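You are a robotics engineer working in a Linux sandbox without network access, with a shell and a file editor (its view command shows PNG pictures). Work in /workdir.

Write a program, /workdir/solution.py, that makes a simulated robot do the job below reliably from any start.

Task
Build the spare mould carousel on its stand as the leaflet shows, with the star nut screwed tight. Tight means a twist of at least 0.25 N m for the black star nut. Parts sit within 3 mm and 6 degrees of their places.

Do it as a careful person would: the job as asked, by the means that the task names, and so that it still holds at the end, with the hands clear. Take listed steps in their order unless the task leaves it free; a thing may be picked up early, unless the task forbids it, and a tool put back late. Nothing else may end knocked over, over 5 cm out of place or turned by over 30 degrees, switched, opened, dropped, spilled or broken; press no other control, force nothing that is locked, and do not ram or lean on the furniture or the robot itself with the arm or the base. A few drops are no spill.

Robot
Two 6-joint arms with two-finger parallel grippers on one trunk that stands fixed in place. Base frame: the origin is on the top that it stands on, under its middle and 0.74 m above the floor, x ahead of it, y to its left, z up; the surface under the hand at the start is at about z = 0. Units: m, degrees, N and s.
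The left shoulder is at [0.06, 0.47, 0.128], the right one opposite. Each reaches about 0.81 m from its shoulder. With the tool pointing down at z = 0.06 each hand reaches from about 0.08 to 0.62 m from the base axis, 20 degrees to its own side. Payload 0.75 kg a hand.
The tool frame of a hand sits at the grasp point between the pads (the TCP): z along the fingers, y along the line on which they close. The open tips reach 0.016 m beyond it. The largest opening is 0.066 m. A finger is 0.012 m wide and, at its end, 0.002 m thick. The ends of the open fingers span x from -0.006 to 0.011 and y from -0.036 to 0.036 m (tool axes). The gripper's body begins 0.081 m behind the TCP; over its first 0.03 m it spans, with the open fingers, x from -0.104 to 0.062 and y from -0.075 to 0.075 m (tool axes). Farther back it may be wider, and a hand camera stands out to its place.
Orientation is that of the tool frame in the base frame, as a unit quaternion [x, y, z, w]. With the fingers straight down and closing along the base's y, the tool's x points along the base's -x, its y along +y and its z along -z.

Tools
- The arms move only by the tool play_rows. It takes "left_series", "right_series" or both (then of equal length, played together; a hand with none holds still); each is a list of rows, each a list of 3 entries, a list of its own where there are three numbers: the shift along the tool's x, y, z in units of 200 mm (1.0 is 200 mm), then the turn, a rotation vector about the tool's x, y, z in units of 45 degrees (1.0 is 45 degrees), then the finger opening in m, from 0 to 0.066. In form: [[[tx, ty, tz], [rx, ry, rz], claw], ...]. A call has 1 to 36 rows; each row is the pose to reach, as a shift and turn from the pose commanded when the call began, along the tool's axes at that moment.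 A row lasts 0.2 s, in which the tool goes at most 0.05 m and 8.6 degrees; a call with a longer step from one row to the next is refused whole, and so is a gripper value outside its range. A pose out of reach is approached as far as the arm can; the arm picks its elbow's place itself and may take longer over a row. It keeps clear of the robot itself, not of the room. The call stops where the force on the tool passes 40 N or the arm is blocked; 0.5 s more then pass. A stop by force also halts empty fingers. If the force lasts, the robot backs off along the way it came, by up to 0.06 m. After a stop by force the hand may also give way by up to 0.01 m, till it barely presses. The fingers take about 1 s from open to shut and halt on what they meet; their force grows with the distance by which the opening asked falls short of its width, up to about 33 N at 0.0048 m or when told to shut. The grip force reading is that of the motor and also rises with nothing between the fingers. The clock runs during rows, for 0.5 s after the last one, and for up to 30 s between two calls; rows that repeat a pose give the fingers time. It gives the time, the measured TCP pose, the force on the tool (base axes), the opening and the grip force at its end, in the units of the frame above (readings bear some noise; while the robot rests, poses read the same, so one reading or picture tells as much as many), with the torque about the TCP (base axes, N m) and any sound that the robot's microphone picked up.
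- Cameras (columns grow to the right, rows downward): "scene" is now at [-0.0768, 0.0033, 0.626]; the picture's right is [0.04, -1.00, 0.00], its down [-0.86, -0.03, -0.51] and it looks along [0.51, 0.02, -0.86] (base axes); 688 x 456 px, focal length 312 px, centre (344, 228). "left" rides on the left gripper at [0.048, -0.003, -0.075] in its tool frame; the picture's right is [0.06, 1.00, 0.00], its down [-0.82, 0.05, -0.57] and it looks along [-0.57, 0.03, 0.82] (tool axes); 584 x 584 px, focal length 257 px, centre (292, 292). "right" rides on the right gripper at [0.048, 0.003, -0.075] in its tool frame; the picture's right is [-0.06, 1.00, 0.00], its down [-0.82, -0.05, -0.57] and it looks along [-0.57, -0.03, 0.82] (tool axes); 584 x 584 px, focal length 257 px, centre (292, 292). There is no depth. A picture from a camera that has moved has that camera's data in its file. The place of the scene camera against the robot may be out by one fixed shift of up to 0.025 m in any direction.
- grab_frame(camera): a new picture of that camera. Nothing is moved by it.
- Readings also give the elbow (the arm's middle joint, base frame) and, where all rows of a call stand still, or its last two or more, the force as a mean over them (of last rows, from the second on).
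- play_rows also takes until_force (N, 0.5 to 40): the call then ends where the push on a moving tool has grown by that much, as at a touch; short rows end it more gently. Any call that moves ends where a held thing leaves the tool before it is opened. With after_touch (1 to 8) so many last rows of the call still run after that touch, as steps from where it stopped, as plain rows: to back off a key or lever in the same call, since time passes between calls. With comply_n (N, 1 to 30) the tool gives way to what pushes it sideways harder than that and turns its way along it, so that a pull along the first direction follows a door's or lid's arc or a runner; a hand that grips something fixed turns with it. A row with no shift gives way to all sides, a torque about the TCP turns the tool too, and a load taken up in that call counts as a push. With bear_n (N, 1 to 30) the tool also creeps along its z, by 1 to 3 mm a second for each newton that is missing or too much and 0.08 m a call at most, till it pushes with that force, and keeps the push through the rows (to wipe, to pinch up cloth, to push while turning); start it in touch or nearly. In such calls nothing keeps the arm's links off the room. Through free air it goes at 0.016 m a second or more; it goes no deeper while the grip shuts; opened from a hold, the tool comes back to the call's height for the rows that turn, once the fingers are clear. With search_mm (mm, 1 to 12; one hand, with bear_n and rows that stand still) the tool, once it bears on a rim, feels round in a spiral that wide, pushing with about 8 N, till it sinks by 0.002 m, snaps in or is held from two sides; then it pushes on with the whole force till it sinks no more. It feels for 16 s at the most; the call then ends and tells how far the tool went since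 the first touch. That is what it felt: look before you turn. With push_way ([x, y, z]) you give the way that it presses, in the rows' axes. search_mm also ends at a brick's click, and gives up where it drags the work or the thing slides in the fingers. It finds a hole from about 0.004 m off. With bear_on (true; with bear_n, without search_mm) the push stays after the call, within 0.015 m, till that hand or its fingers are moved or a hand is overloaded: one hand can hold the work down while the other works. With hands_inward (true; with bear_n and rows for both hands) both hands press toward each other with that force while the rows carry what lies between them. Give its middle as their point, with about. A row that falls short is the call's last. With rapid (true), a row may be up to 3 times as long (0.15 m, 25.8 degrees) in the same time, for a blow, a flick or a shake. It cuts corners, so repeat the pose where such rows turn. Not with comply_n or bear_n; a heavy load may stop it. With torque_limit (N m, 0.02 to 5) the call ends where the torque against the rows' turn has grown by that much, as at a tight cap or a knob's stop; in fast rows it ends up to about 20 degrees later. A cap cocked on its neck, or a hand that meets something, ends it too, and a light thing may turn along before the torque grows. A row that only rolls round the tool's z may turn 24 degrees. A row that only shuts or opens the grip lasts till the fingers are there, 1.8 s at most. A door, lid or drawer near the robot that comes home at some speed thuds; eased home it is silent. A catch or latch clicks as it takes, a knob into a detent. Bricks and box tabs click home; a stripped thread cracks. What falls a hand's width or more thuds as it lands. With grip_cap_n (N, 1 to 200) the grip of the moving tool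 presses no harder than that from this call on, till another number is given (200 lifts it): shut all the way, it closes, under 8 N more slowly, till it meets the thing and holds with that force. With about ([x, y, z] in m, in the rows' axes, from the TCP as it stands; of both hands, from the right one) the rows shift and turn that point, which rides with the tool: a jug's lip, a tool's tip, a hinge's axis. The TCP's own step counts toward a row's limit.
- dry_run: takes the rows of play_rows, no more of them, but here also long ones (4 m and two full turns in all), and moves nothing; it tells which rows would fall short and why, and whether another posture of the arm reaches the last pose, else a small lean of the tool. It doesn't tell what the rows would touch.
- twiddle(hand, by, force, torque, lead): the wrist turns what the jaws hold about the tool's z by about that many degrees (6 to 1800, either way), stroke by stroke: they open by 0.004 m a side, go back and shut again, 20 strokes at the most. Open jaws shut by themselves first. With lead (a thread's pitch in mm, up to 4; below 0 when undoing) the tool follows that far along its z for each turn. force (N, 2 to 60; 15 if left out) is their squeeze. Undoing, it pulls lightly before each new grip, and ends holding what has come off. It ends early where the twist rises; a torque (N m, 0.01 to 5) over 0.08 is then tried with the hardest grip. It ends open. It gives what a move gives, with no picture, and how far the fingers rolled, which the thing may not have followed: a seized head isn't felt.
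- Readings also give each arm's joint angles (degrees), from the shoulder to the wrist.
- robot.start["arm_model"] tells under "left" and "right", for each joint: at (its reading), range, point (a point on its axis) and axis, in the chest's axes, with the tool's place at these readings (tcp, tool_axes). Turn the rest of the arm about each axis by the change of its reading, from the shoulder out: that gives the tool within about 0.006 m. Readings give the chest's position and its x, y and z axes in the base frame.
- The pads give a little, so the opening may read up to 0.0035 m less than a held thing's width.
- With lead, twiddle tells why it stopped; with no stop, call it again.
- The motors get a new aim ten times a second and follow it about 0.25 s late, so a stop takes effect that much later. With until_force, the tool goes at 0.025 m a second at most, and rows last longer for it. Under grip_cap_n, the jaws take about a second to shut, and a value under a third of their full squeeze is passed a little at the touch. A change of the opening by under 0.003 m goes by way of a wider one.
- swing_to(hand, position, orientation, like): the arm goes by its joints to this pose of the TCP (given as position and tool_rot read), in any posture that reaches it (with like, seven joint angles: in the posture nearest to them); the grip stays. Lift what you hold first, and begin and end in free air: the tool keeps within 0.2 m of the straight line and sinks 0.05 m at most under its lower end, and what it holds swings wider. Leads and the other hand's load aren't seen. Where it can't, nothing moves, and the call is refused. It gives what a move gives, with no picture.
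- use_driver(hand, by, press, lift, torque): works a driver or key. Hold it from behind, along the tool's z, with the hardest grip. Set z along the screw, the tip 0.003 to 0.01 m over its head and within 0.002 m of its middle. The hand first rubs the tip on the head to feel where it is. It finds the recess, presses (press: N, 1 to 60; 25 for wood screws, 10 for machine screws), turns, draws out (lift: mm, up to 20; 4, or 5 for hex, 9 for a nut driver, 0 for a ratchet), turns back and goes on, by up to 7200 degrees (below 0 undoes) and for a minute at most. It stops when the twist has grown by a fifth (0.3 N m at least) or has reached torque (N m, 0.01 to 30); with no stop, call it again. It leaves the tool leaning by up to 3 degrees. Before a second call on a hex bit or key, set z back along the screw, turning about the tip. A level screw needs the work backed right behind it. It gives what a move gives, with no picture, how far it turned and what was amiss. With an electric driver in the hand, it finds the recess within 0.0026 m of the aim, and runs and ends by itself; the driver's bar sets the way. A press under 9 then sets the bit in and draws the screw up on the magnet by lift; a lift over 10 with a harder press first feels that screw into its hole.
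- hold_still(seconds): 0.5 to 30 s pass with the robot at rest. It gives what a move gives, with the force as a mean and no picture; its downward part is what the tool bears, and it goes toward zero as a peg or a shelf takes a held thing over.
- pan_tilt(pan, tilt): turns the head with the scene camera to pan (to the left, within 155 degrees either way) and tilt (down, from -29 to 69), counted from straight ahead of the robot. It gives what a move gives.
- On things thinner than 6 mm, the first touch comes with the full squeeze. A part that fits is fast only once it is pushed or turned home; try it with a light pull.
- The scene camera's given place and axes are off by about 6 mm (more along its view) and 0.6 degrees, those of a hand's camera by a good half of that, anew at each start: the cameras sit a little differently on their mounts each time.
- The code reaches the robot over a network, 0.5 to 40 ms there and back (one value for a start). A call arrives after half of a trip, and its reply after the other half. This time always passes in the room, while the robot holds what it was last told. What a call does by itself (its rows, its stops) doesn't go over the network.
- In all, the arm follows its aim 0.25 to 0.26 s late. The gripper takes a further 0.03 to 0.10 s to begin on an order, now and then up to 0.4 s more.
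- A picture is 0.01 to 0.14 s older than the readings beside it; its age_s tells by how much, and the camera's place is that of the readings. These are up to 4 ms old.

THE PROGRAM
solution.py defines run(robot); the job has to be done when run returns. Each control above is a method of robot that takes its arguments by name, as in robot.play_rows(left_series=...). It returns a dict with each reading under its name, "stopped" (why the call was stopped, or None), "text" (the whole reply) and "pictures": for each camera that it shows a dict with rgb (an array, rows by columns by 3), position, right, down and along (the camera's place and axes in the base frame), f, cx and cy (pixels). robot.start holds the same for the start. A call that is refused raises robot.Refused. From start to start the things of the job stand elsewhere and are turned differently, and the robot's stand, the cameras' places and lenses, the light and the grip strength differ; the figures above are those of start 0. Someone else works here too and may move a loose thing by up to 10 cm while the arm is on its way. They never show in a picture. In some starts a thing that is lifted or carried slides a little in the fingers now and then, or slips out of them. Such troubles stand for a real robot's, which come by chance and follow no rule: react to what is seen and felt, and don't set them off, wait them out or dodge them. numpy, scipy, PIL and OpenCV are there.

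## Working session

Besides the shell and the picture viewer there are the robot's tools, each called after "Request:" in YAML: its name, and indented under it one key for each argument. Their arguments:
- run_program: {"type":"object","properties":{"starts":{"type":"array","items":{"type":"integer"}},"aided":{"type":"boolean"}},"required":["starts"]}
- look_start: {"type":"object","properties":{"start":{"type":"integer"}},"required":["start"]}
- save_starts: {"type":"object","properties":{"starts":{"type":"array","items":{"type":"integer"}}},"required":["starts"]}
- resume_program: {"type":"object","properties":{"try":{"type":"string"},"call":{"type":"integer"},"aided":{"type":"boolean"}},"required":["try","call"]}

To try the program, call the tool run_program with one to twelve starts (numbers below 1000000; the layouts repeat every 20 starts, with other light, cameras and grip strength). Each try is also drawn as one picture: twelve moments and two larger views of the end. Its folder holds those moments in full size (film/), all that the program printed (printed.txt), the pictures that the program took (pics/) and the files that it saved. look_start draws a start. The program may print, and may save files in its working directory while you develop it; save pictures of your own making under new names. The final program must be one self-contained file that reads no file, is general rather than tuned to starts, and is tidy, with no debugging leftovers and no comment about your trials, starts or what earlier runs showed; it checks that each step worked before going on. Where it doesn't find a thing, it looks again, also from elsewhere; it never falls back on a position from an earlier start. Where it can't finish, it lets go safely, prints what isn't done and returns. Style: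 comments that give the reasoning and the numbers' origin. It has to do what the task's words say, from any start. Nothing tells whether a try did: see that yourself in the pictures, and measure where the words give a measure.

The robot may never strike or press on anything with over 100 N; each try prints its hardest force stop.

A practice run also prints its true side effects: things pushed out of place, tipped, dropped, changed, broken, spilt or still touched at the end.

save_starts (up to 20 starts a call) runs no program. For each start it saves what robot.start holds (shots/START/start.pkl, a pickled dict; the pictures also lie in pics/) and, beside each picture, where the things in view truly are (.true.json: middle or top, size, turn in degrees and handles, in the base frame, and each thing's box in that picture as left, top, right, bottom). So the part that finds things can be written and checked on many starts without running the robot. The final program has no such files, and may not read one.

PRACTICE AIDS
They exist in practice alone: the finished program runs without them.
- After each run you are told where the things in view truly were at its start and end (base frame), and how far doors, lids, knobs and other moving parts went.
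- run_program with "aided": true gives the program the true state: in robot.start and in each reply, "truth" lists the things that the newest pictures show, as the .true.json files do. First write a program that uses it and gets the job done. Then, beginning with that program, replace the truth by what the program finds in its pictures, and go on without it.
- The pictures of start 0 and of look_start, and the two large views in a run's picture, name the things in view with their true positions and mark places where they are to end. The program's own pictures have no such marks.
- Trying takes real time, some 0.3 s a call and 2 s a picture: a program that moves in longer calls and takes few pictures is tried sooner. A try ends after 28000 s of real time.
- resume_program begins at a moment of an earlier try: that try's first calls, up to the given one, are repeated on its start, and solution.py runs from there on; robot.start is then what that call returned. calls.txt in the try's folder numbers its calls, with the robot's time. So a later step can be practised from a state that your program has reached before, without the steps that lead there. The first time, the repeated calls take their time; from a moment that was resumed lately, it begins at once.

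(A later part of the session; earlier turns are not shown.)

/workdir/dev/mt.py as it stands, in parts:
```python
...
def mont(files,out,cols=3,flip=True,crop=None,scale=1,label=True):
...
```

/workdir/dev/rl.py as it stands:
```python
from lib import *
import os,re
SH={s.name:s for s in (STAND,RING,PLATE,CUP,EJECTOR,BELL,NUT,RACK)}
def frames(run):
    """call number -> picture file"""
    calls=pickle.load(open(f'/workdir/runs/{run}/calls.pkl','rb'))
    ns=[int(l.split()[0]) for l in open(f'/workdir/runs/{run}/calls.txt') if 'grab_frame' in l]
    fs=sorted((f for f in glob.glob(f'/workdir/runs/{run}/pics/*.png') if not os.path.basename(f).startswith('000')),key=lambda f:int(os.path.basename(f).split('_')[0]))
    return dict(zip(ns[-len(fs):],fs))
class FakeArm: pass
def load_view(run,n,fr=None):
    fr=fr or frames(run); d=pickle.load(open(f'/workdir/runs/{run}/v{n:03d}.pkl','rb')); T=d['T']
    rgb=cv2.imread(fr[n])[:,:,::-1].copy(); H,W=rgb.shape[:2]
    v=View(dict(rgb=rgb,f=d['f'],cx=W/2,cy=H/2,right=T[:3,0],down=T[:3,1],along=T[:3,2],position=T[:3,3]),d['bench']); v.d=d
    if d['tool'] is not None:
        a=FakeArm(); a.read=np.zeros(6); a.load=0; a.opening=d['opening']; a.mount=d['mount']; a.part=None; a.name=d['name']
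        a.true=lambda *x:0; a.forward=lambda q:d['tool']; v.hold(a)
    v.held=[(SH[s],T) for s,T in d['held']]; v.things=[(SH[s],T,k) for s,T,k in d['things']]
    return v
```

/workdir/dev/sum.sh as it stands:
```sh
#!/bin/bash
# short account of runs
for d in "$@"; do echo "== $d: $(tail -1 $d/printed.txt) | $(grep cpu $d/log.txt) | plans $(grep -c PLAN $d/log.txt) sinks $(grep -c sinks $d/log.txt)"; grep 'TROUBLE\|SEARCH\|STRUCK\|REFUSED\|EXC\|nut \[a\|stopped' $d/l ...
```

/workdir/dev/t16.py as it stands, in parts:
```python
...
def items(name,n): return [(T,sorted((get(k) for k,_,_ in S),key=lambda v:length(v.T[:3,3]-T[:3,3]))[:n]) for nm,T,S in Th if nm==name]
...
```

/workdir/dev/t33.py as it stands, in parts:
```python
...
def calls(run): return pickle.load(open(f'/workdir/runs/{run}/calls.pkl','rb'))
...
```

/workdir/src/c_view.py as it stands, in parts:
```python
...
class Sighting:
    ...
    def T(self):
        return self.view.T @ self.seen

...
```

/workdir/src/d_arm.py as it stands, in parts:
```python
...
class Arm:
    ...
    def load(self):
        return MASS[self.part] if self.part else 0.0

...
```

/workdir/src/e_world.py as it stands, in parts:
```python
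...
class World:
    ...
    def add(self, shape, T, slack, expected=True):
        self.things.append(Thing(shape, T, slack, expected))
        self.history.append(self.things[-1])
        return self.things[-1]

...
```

```bash
cd /workdir && dev/sum.sh runs/022_*; grep -n -B12 -A22 'no way to take the star' runs/022_start125/log.txt | cut -c1-200; grep -h ' tight ' runs/02[12]_*/log.txt
```

```text
== runs/022_start120: The carousel is built and its nut is tight. | 396 cpu 179.5 time 981.5 | plans 18 sinks 29
 43 TROUBLE the cup mould is not where it was
 43 SEARCH ['cup mould']
386    >> play_rows {'torque_limit': 0.2} stopped in row 7 (left hand): the torque grew by the amount asked; the commanded pose is now the measured one | left joints allo
390    >> play_rows {'torque_limit': 0.48} stopped in row 13 (left hand): the torque grew by the amount asked; the commanded pose is now the measured one | left joints al
393 nut [array([-0.36,  0.22,  1.65])]
== runs/022_start122: The carousel is built and its nut is tight. | 423 cpu 205 time 1036 | plans 18 sinks 33
413    >> play_rows {'torque_limit': 0.2} stopped in row 8 (left hand): the torque grew by the amount asked; the commanded pose is now the measured one | left joints allo
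417    >> play_rows {'torque_limit': 0.48} stopped in row 13 (left hand): the torque grew by the amount asked; the commanded pose is now the measured one | left joints al
420 nut [array([-0.17,  0.06,  0.51])]
== runs/022_start125: The carousel is built and its nut is tight. | 415 cpu 192.4 time 1022 | plans 18 sinks 31
163 TROUBLE the cup mould is not where it was
338 TROUBLE there is no way to take the star nut
405    >> play_rows {'torque_limit': 0.2} stopped in row 7 (left hand): the torque grew by the amount asked; the commanded pose is now the measured one | left joints allo
409    >> play_rows {'torque_limit': 0.48} stopped in row 9 (left hand): the torque grew by the amount asked; the commanded pose is now the measured one | left joints all
412 nut [array([-0.57, -0.55,  0.92])]
== runs/022_start133: The carousel is built and its nut is tight. | 426 cpu 204.3 time 1070 | plans 18 sinks 31
237    >> play_rows {} stopped in row 8 (right hand): the held thing left the tool; the commanded pose is now the measured one | right joints allow a turn about the tool'
237 TROUBLE the ejector has slipped out of the fingers
239 SEARCH ['ejector']
416    >> play_rows {'torque_limit': 0.2} stopped in row 8 (left hand): the torque grew by the amount asked; the commanded pose is now the measured one | left joints allo
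420    >> play_rows {'torque_limit': 0.48} stopped in row 11 (left hand): the torque grew by the amount asked; the commanded pose is now the measured one | left joints al
423 nut [array([-0.45,  0.18,  0.69])]
== runs/022_start135: The carousel is built and its nut is tight. | 421 cpu 196.2 time 1074 | plans 19 sinks 29
214    >> play_rows {} stopped in row 9 (right hand): the held thing left the tool; the commanded pose is now the measured one | right joints allow a turn about the tool'
214 TROUBLE the ejector has slipped out of the fingers
216 SEARCH ['ejector']
320 TROUBLE the clamp bell is not where it was
320 SEARCH ['clamp bell']
347    >> play_rows {} stopped in row 9 (left hand): the held thing left the tool; the commanded pose is now the measured one | left joints allow a turn about the tool's 
347 TROUBLE the star nut has slipped out of the fingers
349 SEARCH ['star nut']
411    >> play_rows {'torque_limit': 0.2} stopped in row 8 (left hand): the torque grew by the amount asked; the commanded pose is now the measured one | left joints allo
415    >> play_rows {'torque_limit': 0.48} stopped in row 17 (left hand): the torque grew by the amount asked; the commanded pose is now the measured one | left joints al
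418 nut [array([-0.05,  0.02,  0.78])]
== runs/022_start136: The carousel is built and its nut is tight. | 384 cpu 157.3 time 939.7 | plans 15 sinks 28
374    >> play_rows {'torque_limit': 0.2} stopped in row 7 (left hand): the torque grew by the amount asked; the commanded pose is now the measured one | left joints allo
378    >> play_rows {'torque_limit': 0.48} stopped in row 9 (left hand): the torque grew by the amount asked; the commanded pose is now the measured one | left joints all
381 nut [array([-0.37, -0.35,  1.06])]
183-317 PLAN clamp bell [ 0.4  -0.21  0.02] right tilt 30 cost 1.807 final
184-319   look right step [ 0.09  0.02 -0.14 -0.17 -0.2  -0.39] be8/4 | map 16
185-319 pick clamp bell moved [-0.07  0.08 -0.03] room 1.71
186-322 at [0.33 0.18 0.41]
187-323 grip 0.0532
188-326 held (0.96, 0.88, array([0.7 , 0.18, 0.06, 0.18, 0.05, 0.17]))
189-326   look right step [ 0.   -0.02  0.07  0.02 -0.05  0.08] mo9/0 mo9/0 | map 15
190-330 sinks 25 [ 0.71  0.1  26.51]
191-332 sinks -1 [-0.15 -0.08  0.54]
192-335   look right step [-0.02  0.01  0.    0.01 -0.04 -0.17] mo9/0 mo9/0 mo9/0 ej10/1 ej10/1 be9/0 | map 16
193-335 placed True [ 0.44  0.1  -1.28 -0.08  0.42 -0.44]
194-338   look left step [ 0.01  0.04  0.01  0.31 -0.22  0.35] nu9/2 | map 16
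195:338 TROUBLE there is no way to take the star nut
196-338 PLAN star nut [0.49 0.45 0.01] left tilt 45 cost 5.237 [0.44 0.34 0.  ]
197-341   look left step [ 0.09  0.01 -0.    0.06 -0.68  0.04] nu9/1 | map 16
198-341 pick star nut moved [-0.   -0.08  0.11] room 0.6708
199-345 at [-0.23  1.08 -0.29]
200-346 grip 0.0449
201-349 held (0.91, 0.33, array([-0.1 , -0.38,  0.07, -0.1 , -0.16,  0.28]))
202-349   look left step [0. 0. 0. 0. 0. 0.]  | map 15
203-350 sinks -0.5 [0.32 0.06 0.66]
204-353   look left step [ 0.03  0.    0.01  0.01 -0.19  0.03] nu9/1 | map 16
205-353 placed True [ 0.03 -0.   -0.02  0.48 -0.45  0.05]
206-353 PLAN star nut [0.44 0.34 0.01] left tilt 0 cost 0.2102 final
207-356   look left step [ 0.03 -0.01 -0.   -0.14 -0.39  0.48] nu8/1 | map 16
208-356 pick star nut moved [0.11 0.26 0.12] room 1.309
209-358 at [ 0.42 -0.29  0.74]
210-359 grip 0.0449
211-362 held (0.9, 0.93, array([-0.05, -0.13, -0.1 , -0.23,  0.14,  0.61]))
212-362   look left step [ 0.01 -0.06  0.11 -0.18  0.17 -0.31] mo9/1 mo9/1 mo9/1 mo9/1 ej10/1 ej10/1 ej9/1 be9/0 | map 15
213-364 sinks 10.2 [ 0.17 -0.25  9.56]
214-365 sinks 5 [ 0.18 -0.37  9.62]
215-366    >> play_rows {'torque_limit': 0.2} None | left joints allow a turn about the tool's z of: [10.0, -340.0]
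216-369   look left step [ 0.   -0.    0.05  0.12  0.23 -0.33] mo9/0 mo9/1 mo9/1 mo8/1 mo9/1 ej10/1 ej10/1 ej10/1 ej10/1 ej10/1 be9/1 nu9/0 | map 16
217-369 placed True [ 0.03  0.01 -0.83 -0.07  0.07 -0.47]
418 tight True 11.31 0.1319
401 tight True 18.59 0.4498
529 tight True 15.05 2.684
436 tight True 22.24 1.396
374 tight True 23.31 0.8277
390 tight True 18.76 -0.1022
417 tight True 19.23 -1.012
409 tight True 13.05 1.683
420 tight True 15.17 0.0797
415 tight True 27.06 -0.1998
378 tight True 11.06 1.906
```

```bash
cd /workdir/dev && cat > knock.py <<'E'
# things that moved while they were not in the fingers
import pickle,sys,numpy as np
np.set_printoptions(precision=3,suppress=True)
for R in sys.argv[1:]:
    C=pickle.load(open(R+'/calls.pkl','rb')); known={}; out=[]; tcp=[]; 
    for i,(n,k,r) in enumerate(C,1):
        if 'left_position' in r: tcp=[(np.array(r[s+'_position']),r[s+'_grasp_force']>8) for s in('left','right')]
        names={}
        for t in r.get('truth') or []: names.setdefault(t['name'],[]).append(np.array(t['centre']))
        for nm,cs in names.items():
            old=known.setdefault(nm,[]); fresh=[]; used=set()
            for c in cs:
                d=[np.linalg.norm(o-c) for o in old]
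                if d and min(d)<.0035: used.add(int(np.argmin(d)))
                else: fresh.append(c)
            for c in fresh:
                d=[np.linalg.norm(o-c) if j not in used else 9 for j,o in enumerate(old)]
                held=any(h and np.linalg.norm(p-c)<.06 for p,h in tcp)
                if d and min(d)<.035 and not held:
                    j=int(np.argmin(d)); near=min(np.linalg.norm(p-c) for p,h in tcp)
                    if c[2]<.04 or 'leaflet' in nm: out.append('%d %s %s by %.0f (hand %.0f)'%(i,nm[-10:],c,min(d)*1e3,near*1e3))
                    old[j]=c
                elif not held: old.append(c)
            for p,h in tcp:
                if h: known[nm]=old=[o for o in old if np.linalg.norm(o-p)>.045]
    print(R.split('/')[-1],'; '.join(out))
E
python3 knock.py ../runs/022_* ../runs/021_*
```

```text
022_start120 
022_start122 
022_start125 
022_start133 
022_start135 
022_start136 
021_start104 318 ss ejector [ 0.147 -0.286  0.011] by 5 (hand 74)
021_start115 
021_start118 270 ss ejector [ 0.091 -0.222  0.011] by 7 (hand 80)
021_start85 38  cup mould [0.484 0.206 0.031] by 29 (hand 328); 166 el leaflet [0.601 0.012 0.133] by 5 (hand 279); 168 el leaflet [0.604 0.009 0.133] by 4 (hand 281); 170 el leaflet [0.622 0.001 0.133] by 20 (hand 296)
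021_start89 
021_start90 268 ss ejector [ 0.49  -0.343  0.011] by 5 (hand 32)
```

Request:
run_program:
  starts: [141,143,144,146,147,148,149,150,151,152,154,157]
  aided: true

```text
start 141: the program ran to its end; ended at 1224 s after 455 calls; force stops 0; side effects: none; picture: runs/023_start141/film.png
truly, at the start (base frame, m): brass thrust ring middle [0.588, 0.39, 0.005], turned 96.0 degrees; index plate middle [0.18, 0.209, 0.019], turned 112.0 degrees; nylon cup mould middle [0.462, -0.157, 0.024], turned -124.0 degrees; brass ejector middle [0.317, -0.026, 0.016], turned -2.0 degrees; nylon cup mould middle [0.492, -0.38, 0.024], turned 151.0 degrees; brass ejector middle [0.167, -0.29, 0.011], turned -163.0 degrees; nylon cup mould middle [0.102, 0.02, 0.024], turned -14.0 degrees; brass ejector middle [0.253, -0.099, 0.011], turned -165.0 degrees; nylon cup mould middle [0.143, -0.143, 0.024], turned -160.0 degrees; brass ejector middle [0.296, -0.37, 0.011], turned 10.0 degrees; nylon cup mould middle [0.273, -0.214, 0.024], turned -156.0 degrees; brass ejector middle [0.38, -0.034, 0.011], turned 28.0 degrees; blue clamp bell middle [0.556, -0.27, 0.025], turned -24.0 degrees; black star nut middle [0.426, 0.154, 0.01], turned 28.0 degrees; carousel leaflet middle [0.622, 0.054, 0.133], turned -90.0 degrees
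truly, at the end (base frame, m): index plate middle [0.32, 0.05, 0.078], turned 126.0 degrees; nylon cup mould middle [0.341, -0.013, 0.084], turned -112.0 degrees; brass ejector middle [0.341, 0.113, 0.057], turned 151.0 degrees; nylon cup mould middle [0.386, 0.05, 0.084], turned -78.0 degrees; brass ejector middle [0.266, 0.088, 0.057], turned 132.0 degrees; nylon cup mould middle [0.266, 0.089, 0.083], turned 62.0 degrees; brass ejector middle [0.267, 0.011, 0.057], turned 106.0 degrees; nylon cup mould middle [0.34, 0.113, 0.084], turned -130.0 degrees; brass ejector middle [0.341, -0.013, 0.057], turned -24.0 degrees; nylon cup mould middle [0.267, 0.011, 0.083], turned -167.0 degrees; brass ejector middle [0.386, 0.05, 0.057], turned -168.0 degrees; blue clamp bell middle [0.32, 0.05, 0.098], turned 19.0 degrees; black star nut middle [0.32, 0.05, 0.133], turned -128.0 degrees; guide pillar middle [0.42, 0.455, 0.066], turned -89.0 degrees; guide pillar middle [0.42, 0.505, 0.066], turned -90.0 degrees; brass guide bush middle [0.342, 0.475, 0.013], turned -92.0 degrees
Trying again: the ejector is not where it was.
Trying again: the ejector has slipped out of the fingers.
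Trying again: the fingers did not close on the ejector.
Trying again: the fingers did not close on the ejector.
Trying again: the fingers did not close on the ejector.
Trying again: the ejector is not where it was.
The carousel is built and its nut is tight.

start 143: the program ran to its end; ended at 962 s after 389 calls; force stops 0; side effects: none; picture: runs/023_start143/film.png
truly, at the start (base frame, m): brass thrust ring middle [0.517, 0.287, 0.005], turned -71.0 degrees; index plate middle [0.153, 0.227, 0.019], turned -105.0 degrees; nylon cup mould middle [0.132, 0.023, 0.024], turned 113.0 degrees; brass ejector middle [0.209, -0.16, 0.011], turned 81.0 degrees; nylon cup mould middle [0.297, -0.421, 0.024], turned 115.0 degrees; brass ejector middle [0.139, -0.081, 0.011], turned 10.0 degrees; nylon cup mould middle [0.39, -0.117, 0.024], turned -8.0 degrees; brass ejector middle [0.449, -0.407, 0.011], turned 109.0 degrees; nylon cup mould middle [0.319, -0.267, 0.024], turned -56.0 degrees; brass ejector middle [0.215, -0.414, 0.011], turned -125.0 degrees; nylon cup mould middle [0.383, 0.041, 0.024], turned 179.0 degrees; brass ejector middle [0.295, -0.163, 0.011], turned -161.0 degrees; blue clamp bell middle [0.469, -0.281, 0.025], turned 141.0 degrees; black star nut middle [0.352, 0.228, 0.01], turned -31.0 degrees; guide pillar middle [0.37, 0.455, 0.066], turned -90.0 degrees; guide pillar middle [0.37, 0.405, 0.066], turned -90.0 degrees
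truly, at the end (base frame, m): index plate middle [0.27, 0.0, 0.078], turned -90.0 degrees; nylon cup mould middle [0.217, 0.039, 0.083], turned 112.0 degrees; brass ejector middle [0.291, 0.064, 0.057], turned 168.0 degrees; nylon cup mould middle [0.336, 0.0, 0.084], turned 54.0 degrees; brass ejector middle [0.216, 0.039, 0.057], turned 163.0 degrees; nylon cup mould middle [0.291, -0.062, 0.084], turned -1.0 degrees; brass ejector middle [0.29, -0.062, 0.057], turned -97.0 degrees; nylon cup mould middle [0.217, -0.039, 0.083], turned -50.0 degrees; brass ejector middle [0.217, -0.039, 0.057], turned 165.0 degrees; nylon cup mould middle [0.29, 0.063, 0.084], turned -180.0 degrees; brass ejector middle [0.336, 0.0, 0.057], turned 103.0 degrees; blue clamp bell middle [0.27, 0.0, 0.098], turned -136.0 degrees; black star nut middle [0.27, 0.0, 0.133], turned -12.0 degrees; guide pillar middle [0.37, 0.455, 0.066], turned -90.0 degrees; guide pillar middle [0.37, 0.405, 0.066], turned -90.0 degrees; blue die spring middle [0.287, 0.49, 0.025], turned -90.0 degrees
The carousel is built and its nut is tight.

start 144: the program ran to its end; ended at 1084 s after 409 calls; force stops 0; side effects: none; picture: runs/023_start144/film.png
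truly, at the start (base frame, m): brass thrust ring middle [0.476, 0.356, 0.005], turned -160.0 degrees; index plate middle [0.2, 0.185, 0.019], turned -137.0 degrees; nylon cup mould middle [0.436, 0.104, 0.024], turned 124.0 degrees; brass ejector middle [0.123, -0.292, 0.011], turned -51.0 degrees; nylon cup mould middle [0.439, -0.285, 0.024], turned -34.0 degrees; brass ejector middle [0.556, -0.428, 0.011], turned 38.0 degrees; nylon cup mould middle [0.614, -0.333, 0.024], turned 91.0 degrees; brass ejector middle [0.353, -0.144, 0.011], turned -161.0 degrees; nylon cup mould middle [0.336, -0.239, 0.024], turned -73.0 degrees; brass ejector middle [0.222, -0.171, 0.011], turned 118.0 degrees; nylon cup mould middle [0.445, -0.041, 0.024], turned -102.0 degrees; brass ejector middle [0.181, -0.42, 0.011], turned -2.0 degrees; blue clamp bell middle [0.239, -0.068, 0.025], turned 143.0 degrees; black star nut middle [0.492, 0.223, 0.01], turned -102.0 degrees; guide pillar middle [0.42, 0.455, 0.066], turned -90.0 degrees; guide pillar middle [0.42, 0.405, 0.066], turned -90.0 degrees
truly, at the end (base frame, m): index plate middle [0.32, 0.0, 0.078], turned -162.0 degrees; nylon cup mould middle [0.34, 0.063, 0.084], turned 121.0 degrees; brass ejector middle [0.386, 0.0, 0.057], turned -155.0 degrees; nylon cup mould middle [0.267, -0.038, 0.083], turned -32.0 degrees; brass ejector middle [0.341, 0.063, 0.057], turned 79.0 degrees; nylon cup mould middle [0.386, 0.0, 0.084], turned 154.0 degrees; brass ejector middle [0.267, 0.039, 0.057], turned 147.0 degrees; nylon cup mould middle [0.267, 0.038, 0.083], turned 28.0 degrees; brass ejector middle [0.34, -0.063, 0.057], turned -155.0 degrees; nylon cup mould middle [0.34, -0.063, 0.083], turned -90.0 degrees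; brass ejector middle [0.267, -0.038, 0.057], turned 174.0 degrees; blue clamp bell middle [0.32, 0.0, 0.098], turned 161.0 degrees; black star nut middle [0.32, 0.0, 0.133], turned -81.0 degrees; guide pillar middle [0.42, 0.405, 0.066], turned -90.0 degrees; guide pillar middle [0.42, 0.455, 0.066], turned -90.0 degrees; blue die spring middle [0.337, 0.49, 0.025], turned -90.0 degrees
The carousel is built and its nut is tight.

start 146: the program ran to its end; ended at 1145 s after 439 calls; force stops 0; side effects: none; picture: runs/023_start146/film.png
truly, at the start (base frame, m): brass thrust ring middle [0.445, 0.092, 0.005], turned 28.0 degrees; index plate middle [0.139, 0.266, 0.019], turned 137.0 degrees; nylon cup mould middle [0.146, 0.042, 0.024], turned -103.0 degrees; brass ejector middle [0.286, -0.027, 0.011], turned 76.0 degrees; nylon cup mould middle [0.154, -0.068, 0.024], turned 19.0 degrees; brass ejector middle [0.578, -0.299, 0.011], turned 161.0 degrees; nylon cup mould middle [0.271, -0.118, 0.024], turned -57.0 degrees; brass ejector middle [0.082, -0.161, 0.011], turned -84.0 degrees; nylon cup mould middle [0.313, -0.219, 0.024], turned -76.0 degrees; brass ejector middle [0.375, -0.36, 0.011], turned -142.0 degrees; nylon cup mould middle [0.405, -0.042, 0.024], turned 12.0 degrees; brass ejector middle [0.513, -0.346, 0.011], turned -5.0 degrees; blue clamp bell middle [0.449, -0.211, 0.025], turned -20.0 degrees; black star nut middle [0.562, 0.374, 0.01], turned 36.0 degrees; carousel leaflet middle [0.615, 0.045, 0.133], turned -89.0 degrees; curling punch leaflet middle [0.404, -0.65, 0.133], turned -90.0 degrees
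truly, at the end (base frame, m): index plate middle [0.32, 0.05, 0.078], turned -162.0 degrees; nylon cup mould middle [0.267, 0.089, 0.084], turned -85.0 degrees; brass ejector middle [0.267, 0.09, 0.057], turned 104.0 degrees; nylon cup mould middle [0.34, -0.012, 0.084], turned 51.0 degrees; brass ejector middle [0.386, 0.05, 0.057], turned -150.0 degrees; nylon cup mould middle [0.386, 0.05, 0.084], turned -149.0 degrees; brass ejector middle [0.267, 0.012, 0.057], turned 97.0 degrees; nylon cup mould middle [0.34, 0.113, 0.083], turned -137.0 degrees; brass ejector middle [0.34, 0.114, 0.057], turned 169.0 degrees; nylon cup mould middle [0.267, 0.012, 0.084], turned 17.0 degrees; brass ejector middle [0.339, -0.012, 0.057], turned 137.0 degrees; blue clamp bell middle [0.32, 0.05, 0.098], turned -25.0 degrees; black star nut middle [0.32, 0.05, 0.133], turned 113.0 degrees; guide pillar middle [0.42, 0.455, 0.066], turned -90.0 degrees; guide pillar middle [0.42, 0.505, 0.066], turned -90.0 degrees; brass guide bush middle [0.337, 0.47, 0.013], turned -90.0 degrees
The carousel is built and its nut is tight.

start 147: the program ran to its end; ended at 1241 s after 530 calls; force stops 0; side effects: none; picture: runs/023_start147/film.png
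truly, at the start (base frame, m): brass thrust ring middle [0.348, 0.373, 0.005], turned 176.0 degrees; index plate middle [0.162, 0.216, 0.019], turned 118.0 degrees; nylon cup mould middle [0.052, -0.225, 0.024], turned -22.0 degrees; brass ejector middle [0.564, -0.369, 0.011], turned -43.0 degrees; nylon cup mould middle [0.2, -0.162, 0.024], turned -91.0 degrees; brass ejector middle [0.286, -0.104, 0.011], turned 78.0 degrees; nylon cup mould middle [0.124, 0.011, 0.024], turned -133.0 degrees; brass ejector middle [0.365, 0.002, 0.016], turned 11.0 degrees; nylon cup mould middle [0.196, -0.377, 0.024], turned -5.0 degrees; brass ejector middle [0.09, -0.106, 0.011], turned 114.0 degrees; nylon cup mould middle [0.611, -0.207, 0.024], turned -141.0 degrees; brass ejector middle [0.339, -0.187, 0.011], turned -138.0 degrees; blue clamp bell middle [0.434, -0.149, 0.025], turned 116.0 degrees; black star nut middle [0.348, 0.163, 0.01], turned -45.0 degrees; carousel leaflet middle [0.616, 0.084, 0.133], turned -89.0 degrees
truly, at the end (base frame, m): index plate middle [0.32, 0.05, 0.078], turned 126.0 degrees; nylon cup mould middle [0.267, 0.011, 0.084], turned -45.0 degrees; brass ejector middle [0.34, -0.014, 0.057], turned 147.0 degrees; nylon cup mould middle [0.386, 0.05, 0.084], turned -117.0 degrees; brass ejector middle [0.267, 0.09, 0.057], turned 109.0 degrees; nylon cup mould middle [0.267, 0.089, 0.083], turned -108.0 degrees; brass ejector middle [0.386, 0.051, 0.057], turned 179.0 degrees; nylon cup mould middle [0.34, -0.013, 0.084], turned -86.0 degrees; brass ejector middle [0.267, 0.011, 0.057], turned 97.0 degrees; nylon cup mould middle [0.341, 0.112, 0.084], turned -90.0 degrees; brass ejector middle [0.341, 0.113, 0.057], turned -176.0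 degrees; blue clamp bell middle [0.32, 0.05, 0.098], turned 108.0 degrees; black star nut middle [0.32, 0.05, 0.133], turned 35.0 degrees; guide pillar middle [0.42, 0.455, 0.066], turned -90.0 degrees; guide pillar middle [0.42, 0.505, 0.066], turned -90.0 degrees; brass guide bush middle [0.337, 0.47, 0.013], turned -90.0 degrees
Trying again: the star nut has slipped out of the fingers.
Trying again: the cup mould does not go in.
The carousel is built and its nut is tight.

start 148: the program ran to its end; ended at 1111 s after 453 calls; force stops 0; side effects: none; picture: runs/023_start148/film.png
truly, at the start (base frame, m): brass thrust ring middle [0.524, 0.333, 0.005], turned 148.0 degrees; index plate middle [0.218, 0.209, 0.019], turned -41.0 degrees; nylon cup mould middle [0.155, -0.007, 0.024], turned -109.0 degrees; brass ejector middle [0.223, -0.225, 0.011], turned -86.0 degrees; nylon cup mould middle [0.192, -0.124, 0.024], turned -132.0 degrees; brass ejector middle [0.574, -0.375, 0.011], turned 97.0 degrees; nylon cup mould middle [0.567, -0.268, 0.024], turned 52.0 degrees; brass ejector middle [0.395, -0.345, 0.011], turned -68.0 degrees; nylon cup mould middle [0.313, -0.113, 0.024], turned -5.0 degrees; brass ejector middle [0.038, -0.174, 0.011], turned 176.0 degrees; nylon cup mould middle [0.209, -0.414, 0.024], turned -66.0 degrees; brass ejector middle [0.282, -0.008, 0.011], turned -108.0 degrees; blue clamp bell middle [0.42, -0.104, 0.025], turned -71.0 degrees; black star nut middle [0.415, 0.098, 0.01], turned -152.0 degrees; carousel leaflet middle [0.61, 0.053, 0.133], turned -91.0 degrees
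truly, at the end (base frame, m): index plate middle [0.32, 0.05, 0.078], turned -18.0 degrees; nylon cup mould middle [0.267, 0.088, 0.084], turned -90.0 degrees; brass ejector middle [0.267, 0.087, 0.057], turned 149.0 degrees; nylon cup mould middle [0.341, -0.012, 0.084], turned -104.0 degrees; brass ejector middle [0.386, 0.05, 0.057], turned -127.0 degrees; nylon cup mould middle [0.267, 0.01, 0.084], turned 80.0 degrees; brass ejector middle [0.267, 0.01, 0.057], turned -178.0 degrees; nylon cup mould middle [0.34, 0.113, 0.084], turned -75.0 degrees; brass ejector middle [0.341, -0.013, 0.057], turned -179.0 degrees; nylon cup mould middle [0.386, 0.05, 0.084], turned 141.0 degrees; brass ejector middle [0.341, 0.113, 0.057], turned -161.0 degrees; blue clamp bell middle [0.32, 0.05, 0.098], turned -54.0 degrees; black star nut middle [0.32, 0.05, 0.133], turned -83.0 degrees; guide pillar middle [0.42, 0.455, 0.066], turned -90.0 degrees; guide pillar middle [0.42, 0.505, 0.066], turned -90.0 degrees; brass guide bush middle [0.337, 0.47, 0.013], turned -90.0 degrees
The carousel is built and its nut is tight.

start 149: the program ran to its end; ended at 1235 s after 494 calls; force stops 0; side effects: none; picture: runs/023_start149/film.png
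truly, at the start (base frame, m): brass thrust ring middle [0.504, 0.388, 0.005], turned -83.0 degrees; index plate middle [0.229, 0.253, 0.019], turned 125.0 degrees; nylon cup mould middle [0.124, -0.345, 0.024], turned 180.0 degrees; brass ejector middle [0.605, -0.316, 0.011], turned 168.0 degrees; nylon cup mould middle [0.345, -0.382, 0.024], turned 16.0 degrees; brass ejector middle [0.243, -0.183, 0.011], turned 84.0 degrees; nylon cup mould middle [0.253, -0.065, 0.024], turned 124.0 degrees; brass ejector middle [0.096, -0.27, 0.011], turned 95.0 degrees; nylon cup mould middle [0.115, -0.053, 0.024], turned 96.0 degrees; brass ejector middle [0.567, -0.214, 0.011], turned 83.0 degrees; nylon cup mould middle [0.337, -0.169, 0.024], turned 176.0 degrees; brass ejector middle [0.481, -0.353, 0.011], turned 7.0 degrees; blue clamp bell middle [0.406, -0.054, 0.025], turned 110.0 degrees; black star nut middle [0.427, 0.062, 0.01], turned 101.0 degrees; curling punch leaflet middle [0.404, -0.65, 0.133], turned -90.0 degrees; carousel leaflet middle [0.603, 0.036, 0.133], turned -91.0 degrees
truly, at the end (base frame, m): index plate middle [0.32, 0.05, 0.078], turned 126.0 degrees; nylon cup mould middle [0.386, 0.05, 0.084], turned -133.0 degrees; brass ejector middle [0.341, -0.013, 0.057], turned -122.0 degrees; nylon cup mould middle [0.267, 0.089, 0.084], turned 152.0 degrees; brass ejector middle [0.34, 0.112, 0.057], turned 164.0 degrees; nylon cup mould middle [0.341, 0.112, 0.084], turned 134.0 degrees; brass ejector middle [0.267, 0.089, 0.057], turned 143.0 degrees; nylon cup mould middle [0.267, 0.011, 0.084], turned 109.0 degrees; brass ejector middle [0.386, 0.05, 0.057], turned 173.0 degrees; nylon cup mould middle [0.341, -0.013, 0.084], turned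 -129.0 degrees; brass ejector middle [0.267, 0.011, 0.057], turned 83.0 degrees; blue clamp bell middle [0.32, 0.05, 0.098], turned 175.0 degrees; black star nut middle [0.32, 0.05, 0.133], turned 158.0 degrees; guide pillar middle [0.42, 0.455, 0.066], turned -90.0 degrees; guide pillar middle [0.42, 0.505, 0.066], turned -90.0 degrees; brass guide bush middle [0.337, 0.47, 0.013], turned -90.0 degrees
Trying again: the cup mould is not where it was.
Trying again: the clamp bell has slipped out of the fingers.
The carousel is built and its nut is tight.

start 150: the program ran to its end; ended at 1050 s after 405 calls; force stops 0; side effects: none; picture: runs/023_start150/film.png
truly, at the start (base frame, m): brass thrust ring middle [0.554, 0.445, 0.005], turned -35.0 degrees; index plate middle [0.235, 0.2, 0.019], turned -130.0 degrees; nylon cup mould middle [0.279, -0.13, 0.024], turned -91.0 degrees; brass ejector middle [0.233, -0.398, 0.011], turned -121.0 degrees; nylon cup mould middle [0.272, -0.031, 0.024], turned 121.0 degrees; brass ejector middle [0.289, -0.233, 0.011], turned -171.0 degrees; nylon cup mould middle [0.123, -0.158, 0.024], turned -51.0 degrees; brass ejector middle [0.427, -0.098, 0.011], turned -60.0 degrees; nylon cup mould middle [0.165, -0.007, 0.024], turned 91.0 degrees; brass ejector middle [0.403, -0.372, 0.011], turned 69.0 degrees; nylon cup mould middle [0.442, 0.022, 0.024], turned 161.0 degrees; brass ejector middle [0.486, -0.347, 0.011], turned 44.0 degrees; blue clamp bell middle [0.414, -0.2, 0.025], turned -177.0 degrees; black star nut middle [0.433, 0.282, 0.01], turned 95.0 degrees; carousel leaflet middle [0.62, 0.047, 0.133], turned -90.0 degrees; curling punch leaflet middle [0.404, -0.65, 0.133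], turned -90.0 degrees
truly, at the end (base frame, m): index plate middle [0.32, 0.05, 0.078], turned -162.0 degrees; nylon cup mould middle [0.267, 0.01, 0.084], turned -105.0 degrees; brass ejector middle [0.267, 0.089, 0.057], turned 81.0 degrees; nylon cup mould middle [0.341, -0.013, 0.083], turned 151.0 degrees; brass ejector middle [0.387, 0.05, 0.057], turned -157.0 degrees; nylon cup mould middle [0.386, 0.05, 0.084], turned -124.0 degrees; brass ejector middle [0.341, -0.013, 0.057], turned -180.0 degrees; nylon cup mould middle [0.267, 0.089, 0.084], turned 98.0 degrees; brass ejector middle [0.341, 0.112, 0.057], turned 146.0 degrees; nylon cup mould middle [0.341, 0.112, 0.084], turned 150.0 degrees; brass ejector middle [0.267, 0.011, 0.057], turned 87.0 degrees; blue clamp bell middle [0.32, 0.05, 0.098], turned 169.0 degrees; black star nut middle [0.32, 0.05, 0.133], turned 168.0 degrees; guide pillar middle [0.42, 0.455, 0.066], turned -90.0 degrees; guide pillar middle [0.42, 0.505, 0.066], turned -90.0 degrees; brass guide bush middle [0.337, 0.47, 0.013], turned -90.0 degrees
The carousel is built and its nut is tight.

start 151: the program ran to its end; ended at 1287 s after 526 calls; force stops 0; side effects: none; picture: runs/023_start151/film.png
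truly, at the start (base frame, m): brass thrust ring middle [0.499, 0.435, 0.005], turned -94.0 degrees; index plate middle [0.183, 0.172, 0.019], turned 98.0 degrees; nylon cup mould middle [0.315, -0.163, 0.024], turned -165.0 degrees; brass ejector middle [0.41, -0.234, 0.011], turned 117.0 degrees; nylon cup mould middle [0.019, -0.264, 0.024], turned -100.0 degrees; brass ejector middle [0.577, -0.338, 0.011], turned 178.0 degrees; nylon cup mould middle [0.409, -0.036, 0.024], turned 100.0 degrees; brass ejector middle [0.155, -0.002, 0.011], turned -76.0 degrees; nylon cup mould middle [0.159, -0.238, 0.024], turned -32.0 degrees; brass ejector middle [0.303, -0.279, 0.029], turned -171.0 degrees; nylon cup mould middle [0.427, 0.054, 0.024], turned -97.0 degrees; brass ejector middle [0.595, -0.195, 0.011], turned 10.0 degrees; blue clamp bell middle [0.243, -0.414, 0.025], turned -87.0 degrees; black star nut middle [0.347, 0.252, 0.01], turned 83.0 degrees; carousel leaflet middle [0.59, 0.102, 0.133], turned -89.0 degrees
truly, at the end (base frame, m): index plate middle [0.32, 0.05, 0.078], turned 126.0 degrees; nylon cup mould middle [0.267, 0.011, 0.083], turned -167.0 degrees; brass ejector middle [0.387, 0.051, 0.057], turned -169.0 degrees; nylon cup mould middle [0.386, 0.051, 0.084], turned 150.0 degrees; brass ejector middle [0.342, -0.012, 0.057], turned -131.0 degrees; nylon cup mould middle [0.342, -0.012, 0.084], turned 108.0 degrees; brass ejector middle [0.34, 0.113, 0.057], turned -148.0 degrees; nylon cup mould middle [0.266, 0.089, 0.084], turned 26.0 degrees; brass ejector middle [0.267, 0.011, 0.057], turned -54.0 degrees; nylon cup mould middle [0.34, 0.113, 0.084], turned -112.0 degrees; brass ejector middle [0.266, 0.088, 0.057], turned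 91.0 degrees; blue clamp bell middle [0.32, 0.05, 0.098], turned -135.0 degrees; black star nut middle [0.32, 0.05, 0.133], turned 172.0 degrees; guide pillar middle [0.42, 0.455, 0.066], turned -90.0 degrees; guide pillar middle [0.42, 0.505, 0.066], turned -90.0 degrees; brass guide bush middle [0.337, 0.47, 0.013], turned -90.0 degrees
Trying again: the thrust ring has slipped out of the fingers.
Trying again: the ejector is not where it was.
Trying again: the fingers did not close on the ejector.
Trying again: there is no room at the ejector.
Trying again: the ejector is not where it was.
The carousel is built and its nut is tight.

start 152: the program ran to its end; ended at 1127 s after 446 calls; force stops 0; side effects: none; picture: runs/023_start152/film.png
truly, at the start (base frame, m): brass thrust ring middle [0.469, 0.387, 0.005], turned 83.0 degrees; index plate middle [0.211, 0.185, 0.019], turned -6.0 degrees; nylon cup mould middle [0.289, -0.175, 0.024], turned -111.0 degrees; brass ejector middle [0.272, -0.344, 0.011], turned -73.0 degrees; nylon cup mould middle [0.127, 0.013, 0.024], turned 161.0 degrees; brass ejector middle [0.149, -0.137, 0.011], turned 23.0 degrees; nylon cup mould middle [0.256, -0.06, 0.024], turned -102.0 degrees; brass ejector middle [0.135, -0.328, 0.011], turned -31.0 degrees; nylon cup mould middle [0.379, -0.369, 0.024], turned 42.0 degrees; brass ejector middle [0.063, -0.246, 0.011], turned 87.0 degrees; nylon cup mould middle [0.371, -0.05, 0.024], turned 53.0 degrees; brass ejector middle [0.458, -0.182, 0.011], turned 32.0 degrees; blue clamp bell middle [0.511, -0.37, 0.025], turned 9.0 degrees; black star nut middle [0.423, 0.167, 0.01], turned 34.0 degrees; carousel leaflet middle [0.613, 0.055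, 0.133], turned -92.0 degrees
truly, at the end (base frame, m): index plate middle [0.32, 0.05, 0.078], turned -18.0 degrees; nylon cup mould middle [0.386, 0.049, 0.084], turned -167.0 degrees; brass ejector middle [0.339, -0.013, 0.057], turned -154.0 degrees; nylon cup mould middle [0.267, 0.089, 0.084], turned -174.0 degrees; brass ejector middle [0.267, 0.089, 0.057], turned 106.0 degrees; nylon cup mould middle [0.34, -0.013, 0.084], turned -90.0 degrees; brass ejector middle [0.266, 0.012, 0.057], turned 89.0 degrees; nylon cup mould middle [0.341, 0.112, 0.084], turned 180.0 degrees; brass ejector middle [0.387, 0.049, 0.057], turned 176.0 degrees; nylon cup mould middle [0.267, 0.011, 0.084], turned 66.0 degrees; brass ejector middle [0.34, 0.112, 0.057], turned 144.0 degrees; blue clamp bell middle [0.32, 0.05, 0.098], turned 112.0 degrees; black star nut middle [0.32, 0.05, 0.133], turned -130.0 degrees; guide pillar middle [0.42, 0.455, 0.066], turned -90.0 degrees; guide pillar middle [0.42, 0.505, 0.066], turned -90.0 degrees; brass guide bush middle [0.337, 0.47, 0.013], turned -90.0 degrees
Trying again: the cup mould is not where it was.
Trying again: the star nut has slipped out of the fingers.
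The carousel is built and its nut is tight.

start 154: the program ran to its end; ended at 1043 s after 420 calls; force stops 0; side effects: none; picture: runs/023_start154/film.png
truly, at the start (base frame, m): brass thrust ring middle [0.485, 0.361, 0.005], turned -162.0 degrees; index plate middle [0.164, 0.24, 0.019], turned 104.0 degrees; nylon cup mould middle [0.407, 0.099, 0.024], turned -105.0 degrees; brass ejector middle [0.106, -0.329, 0.011], turned -167.0 degrees; nylon cup mould middle [0.241, -0.138, 0.024], turned 101.0 degrees; brass ejector middle [0.616, -0.236, 0.011], turned -58.0 degrees; nylon cup mould middle [0.355, -0.372, 0.024], turned 34.0 degrees; brass ejector middle [0.346, -0.122, 0.011], turned 55.0 degrees; nylon cup mould middle [0.25, -0.417, 0.024], turned 103.0 degrees; brass ejector middle [0.404, -0.033, 0.011], turned 46.0 degrees; nylon cup mould middle [0.054, -0.114, 0.024], turned -109.0 degrees; brass ejector middle [0.334, -0.032, 0.016], turned 5.0 degrees; blue clamp bell middle [0.166, -0.01, 0.025], turned 89.0 degrees; black star nut middle [0.447, 0.2, 0.01], turned 100.0 degrees; carousel leaflet middle [0.614, 0.05, 0.133], turned -90.0 degrees
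truly, at the end (base frame, m): index plate middle [0.32, 0.05, 0.078], turned 127.0 degrees; nylon cup mould middle [0.339, 0.113, 0.084], turned -115.0 degrees; brass ejector middle [0.266, 0.088, 0.057], turned 151.0 degrees; nylon cup mould middle [0.267, 0.012, 0.084], turned 134.0 degrees; brass ejector middle [0.267, 0.012, 0.057], turned 48.0 degrees; nylon cup mould middle [0.386, 0.051, 0.084], turned -135.0 degrees; brass ejector middle [0.386, 0.051, 0.057], turned 166.0 degrees; nylon cup mould middle [0.266, 0.088, 0.083], turned -152.0 degrees; brass ejector middle [0.34, -0.012, 0.057], turned -172.0 degrees; nylon cup mould middle [0.341, -0.012, 0.084], turned -73.0 degrees; brass ejector middle [0.339, 0.113, 0.057], turned 151.0 degrees; blue clamp bell middle [0.32, 0.05, 0.098], turned 107.0 degrees; black star nut middle [0.32, 0.05, 0.133], turned -127.0 degrees; guide pillar middle [0.42, 0.455, 0.066], turned -90.0 degrees; guide pillar middle [0.42, 0.505, 0.066], turned -90.0 degrees; brass guide bush middle [0.337, 0.47, 0.013], turned -90.0 degrees
Trying again: the index plate has slipped out of the fingers.
The carousel is built and its nut is tight.

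start 157: the program ran to its end; ended at 1086 s after 446 calls; force stops 0; side effects: none; picture: runs/023_start157/film.png
truly, at the start (base frame, m): brass thrust ring middle [0.373, 0.163, 0.005], turned -133.0 degrees; index plate middle [0.177, 0.264, 0.019], turned 34.0 degrees; nylon cup mould middle [0.105, -0.023, 0.024], turned -28.0 degrees; brass ejector middle [0.419, -0.366, 0.011], turned 8.0 degrees; nylon cup mould middle [0.159, -0.198, 0.024], turned -177.0 degrees; brass ejector middle [0.363, -0.205, 0.011], turned 63.0 degrees; nylon cup mould middle [0.405, -0.021, 0.024], turned -26.0 degrees; brass ejector middle [0.239, -0.249, 0.011], turned 112.0 degrees; nylon cup mould middle [0.21, -0.407, 0.024], turned -174.0 degrees; brass ejector middle [0.29, -0.062, 0.011], turned -91.0 degrees; nylon cup mould middle [0.466, -0.121, 0.024], turned -93.0 degrees; brass ejector middle [0.591, -0.305, 0.011], turned -55.0 degrees; blue clamp bell middle [0.536, -0.222, 0.025], turned -178.0 degrees; black star nut middle [0.454, 0.105, 0.01], turned -76.0 degrees; carousel leaflet middle [0.614, 0.05, 0.133], turned -90.0 degrees
truly, at the end (base frame, m): index plate middle [0.32, 0.05, 0.078], turned 54.0 degrees; nylon cup mould middle [0.386, 0.05, 0.084], turned 14.0 degrees; brass ejector middle [0.267, 0.012, 0.057], turned 65.0 degrees; nylon cup mould middle [0.266, 0.09, 0.084], turned 137.0 degrees; brass ejector middle [0.266, 0.09, 0.057], turned 177.0 degrees; nylon cup mould middle [0.266, 0.012, 0.084], turned -40.0 degrees; brass ejector middle [0.341, 0.113, 0.057], turned 166.0 degrees; nylon cup mould middle [0.341, 0.113, 0.084], turned 91.0 degrees; brass ejector middle [0.386, 0.05, 0.057], turned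 73.0 degrees; nylon cup mould middle [0.34, -0.013, 0.083], turned -77.0 degrees; brass ejector middle [0.34, -0.013, 0.057], turned 87.0 degrees; blue clamp bell middle [0.32, 0.05, 0.098], turned -159.0 degrees; black star nut middle [0.32, 0.05, 0.133], turned 100.0 degrees; guide pillar middle [0.42, 0.455, 0.066], turned -90.0 degrees; guide pillar middle [0.42, 0.505, 0.066], turned -90.0 degrees; brass guide bush middle [0.337, 0.47, 0.013], turned -90.0 degrees
Trying again: the cup mould is not where it was.
The carousel is built and its nut is tight.
```

```bash
cd /workdir && python3 dev/knock.py runs/023_*; grep 'PLAN\|TROUBLE\|SEARCH\|STRUCK\|grip 0\|pick' runs/023_start141/log.txt | grep -A40 'slipped' | cut -c1-150 | head -44
```

```text
023_start141 289 ss ejector [ 0.317 -0.195  0.011] by 8 (hand 83)
023_start143 
023_start144 
023_start146 257 ss ejector [ 0.335 -0.163  0.011] by 4 (hand 63)
023_start147 
023_start148 290 ss ejector [ 0.338 -0.208  0.011] by 6 (hand 82)
023_start149 
023_start150 265 ss ejector [ 0.25  -0.396  0.011] by 4 (hand 80)
023_start151 
023_start152 270 ss ejector [ 0.155 -0.222  0.011] by 4 (hand 82)
023_start154 
023_start157 55 ss ejector [ 0.267 -0.138  0.011] by 8 (hand 64)
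240 TROUBLE the ejector has slipped out of the fingers
242 SEARCH ['ejector']
246 PLAN ejector [ 0.26 -0.1   0.01] right tilt 65 cost 5.53 final
248 pick ejector moved [ 1.5  -0.72 -0.22] room 0.61
252 grip 0.0316
276 PLAN ejector [ 0.32 -0.38  0.01] right tilt 90 cost 5.842 [ 0.29 -0.2   0.  ]
279 pick ejector moved [-0.47  1.46  2.96] room 1.206
282 grip 0.0093
290 PLAN ejector [ 0.32 -0.19  0.01] right tilt 55 cost 2.929 final
292 pick ejector moved [-0.3   2.35 -1.01] room 1.135
295 grip 0.0316
307 PLAN ejector [0.33 0.46 0.04] left tilt 128 cost 9.185 [0.26 0.26 0.  ]
311 pick ejector moved [ 1.28 -0.29 -0.6 ] room 0.6774
315 grip 0
318 TROUBLE the fingers did not close on the ejector
318 PLAN ejector [0.33 0.46 0.04] left tilt 128 cost 9.394 [0.26 0.26 0.  ]
321 pick ejector moved [-0.11  2.52  0.27] room 0.2231
324 grip 0
327 TROUBLE the fingers did not close on the ejector
327 PLAN ejector [0.33 0.47 0.04] left tilt 128 cost 10.7 [0.26 0.26 0.  ]
330 pick ejector moved [ 0.59  0.51 -0.64] room 0.09458
333 grip 0
336 TROUBLE the fingers did not close on the ejector
338 PLAN ejector [0.35 0.47 0.04] left tilt 128 cost 11.88 [0.42 0.32 0.  ]
340 TROUBLE the ejector is not where it was
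340 SEARCH ['ejector']
348 PLAN ejector [ 0.36 -0.14  0.01] right tilt -55 cost 6.947 final
350 pick ejector moved [-0.69  2.01  5.37] room 1.922
354 grip 0.0314
367 PLAN clamp bell [ 0.56 -0.27  0.02] right tilt 30 cost 1.965 final
370 pick clamp bell moved [-0.   -0.   -0.06] room 1.684
374 grip 0.0534
387 PLAN star nut [0.43 0.16 0.01] left tilt 0 cost 2.023 final
391 pick star nut moved [-0.12 -0.14  0.06] room 0.423
395 grip 0.0456
414 pick star nut moved [-0.13  0.11 -0.1 ] room 1.736
417 grip 0.0454
```

```bash
cd /workdir && awk '$1>=236 && $1<=246 || $1>=305 && $1<=348' runs/023_start141/log.txt | grep look | cut -c1-170; cd dev; python3 - <<'E'
from t33 import *
R='023_start141'
for n in (244,246,309,311,338,340):
    try: d=pickle.load(open(f'/workdir/runs/{R}/v{n}.pkl','rb'))
    except Exception: continue
    print(n,d['name'],[(T[:3,3].round(3).tolist(),T[:3,2].round(2).tolist(),s) for k,T,s in d['things'] if k=='ejector' and T[1,3]>.3])
fs=[f for f in sorted(glob.glob(f'/workdir/runs/{R}/o*.jpg')) if 240<int(f[-7:-4])<250 or 305<int(f[-7:-4])<320]
print([f[-8:] for f in fs]); mont(fs[:6],'/workdir/view/a.png',3,scale=.8)
E
```

```text
244   look right step [ 0.06 -0.01  0.02  0.05 -0.23  0.01] ra9/0 ej6/0 | map 16
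246   look right step [ 0.07 -0.   -0.03  0.01 -0.18 -0.02] ra9/1 ej7/2 | map 16
307   look right step [ 0.01 -0.05 -0.02 -0.14 -0.01 -0.12] pl10/0 mo9/2 mo7/1 mo9/1 mo9/0 ej10/0 ej10/1 ej10/0 | map 16
311   look left step [-0.05  0.01  0.    0.12  0.36 -0.22] ej7/5 | map 16
318   look left step [-0.05  0.02  0.    0.13  0.39 -0.2 ] ej7/4 | map 16
321   look left step [ 0.    0.03  0.    0.33 -0.12 -0.1 ] ej8/6 | map 16
327   look left step [-0.06  0.05  0.01  0.43  0.46 -0.24] ej9/5 | map 16
330   look left step [-0.02  0.05  0.01  0.49  0.28 -0.34] ej5/3 | map 16
336   look left step [-0.   -0.   -0.   -0.    0.    0.01] ej6/0 | map 16
338   look left step [ 0.    0.03  0.01  0.03  0.19 -0.01] ej10/2 | map 16
340   look left step [0. 0. 0. 0. 0. 0.]  | map 15
342   look left step [0. 0. 0. 0. 0. 0.]  | map 15
344   look left step [-0.03 -0.09  0.06 -0.46  0.07 -0.58] pl9/1 mo9/2 mo9/1 mo9/2 mo9/1 mo9/1 ej10/1 ej10/0 ej10/1 ej10/1 | map 16
348   look right step [ 0.02 -0.04  0.04 -0.07  0.15  0.3 ] ra10/1 pl9/1 mo9/1 mo9/1 ej10/0 ej6/4 | map 16
244 right [([0.321, 0.45, 0.064], [0.39, 0.42, -0.82], False)]
246 right [([0.321, 0.45, 0.064], [0.39, 0.42, -0.82], False)]
311 left [([0.324, 0.449, 0.065], [0.34, 0.45, -0.83], True)]
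338 left [([0.344, 0.458, 0.065], [0.07, 0.4, -0.91], True)]
340 left []
['o244.jpg', 'o246.jpg', 'o248.jpg', 'o307.jpg', 'o311.jpg', 'o318.jpg']
```

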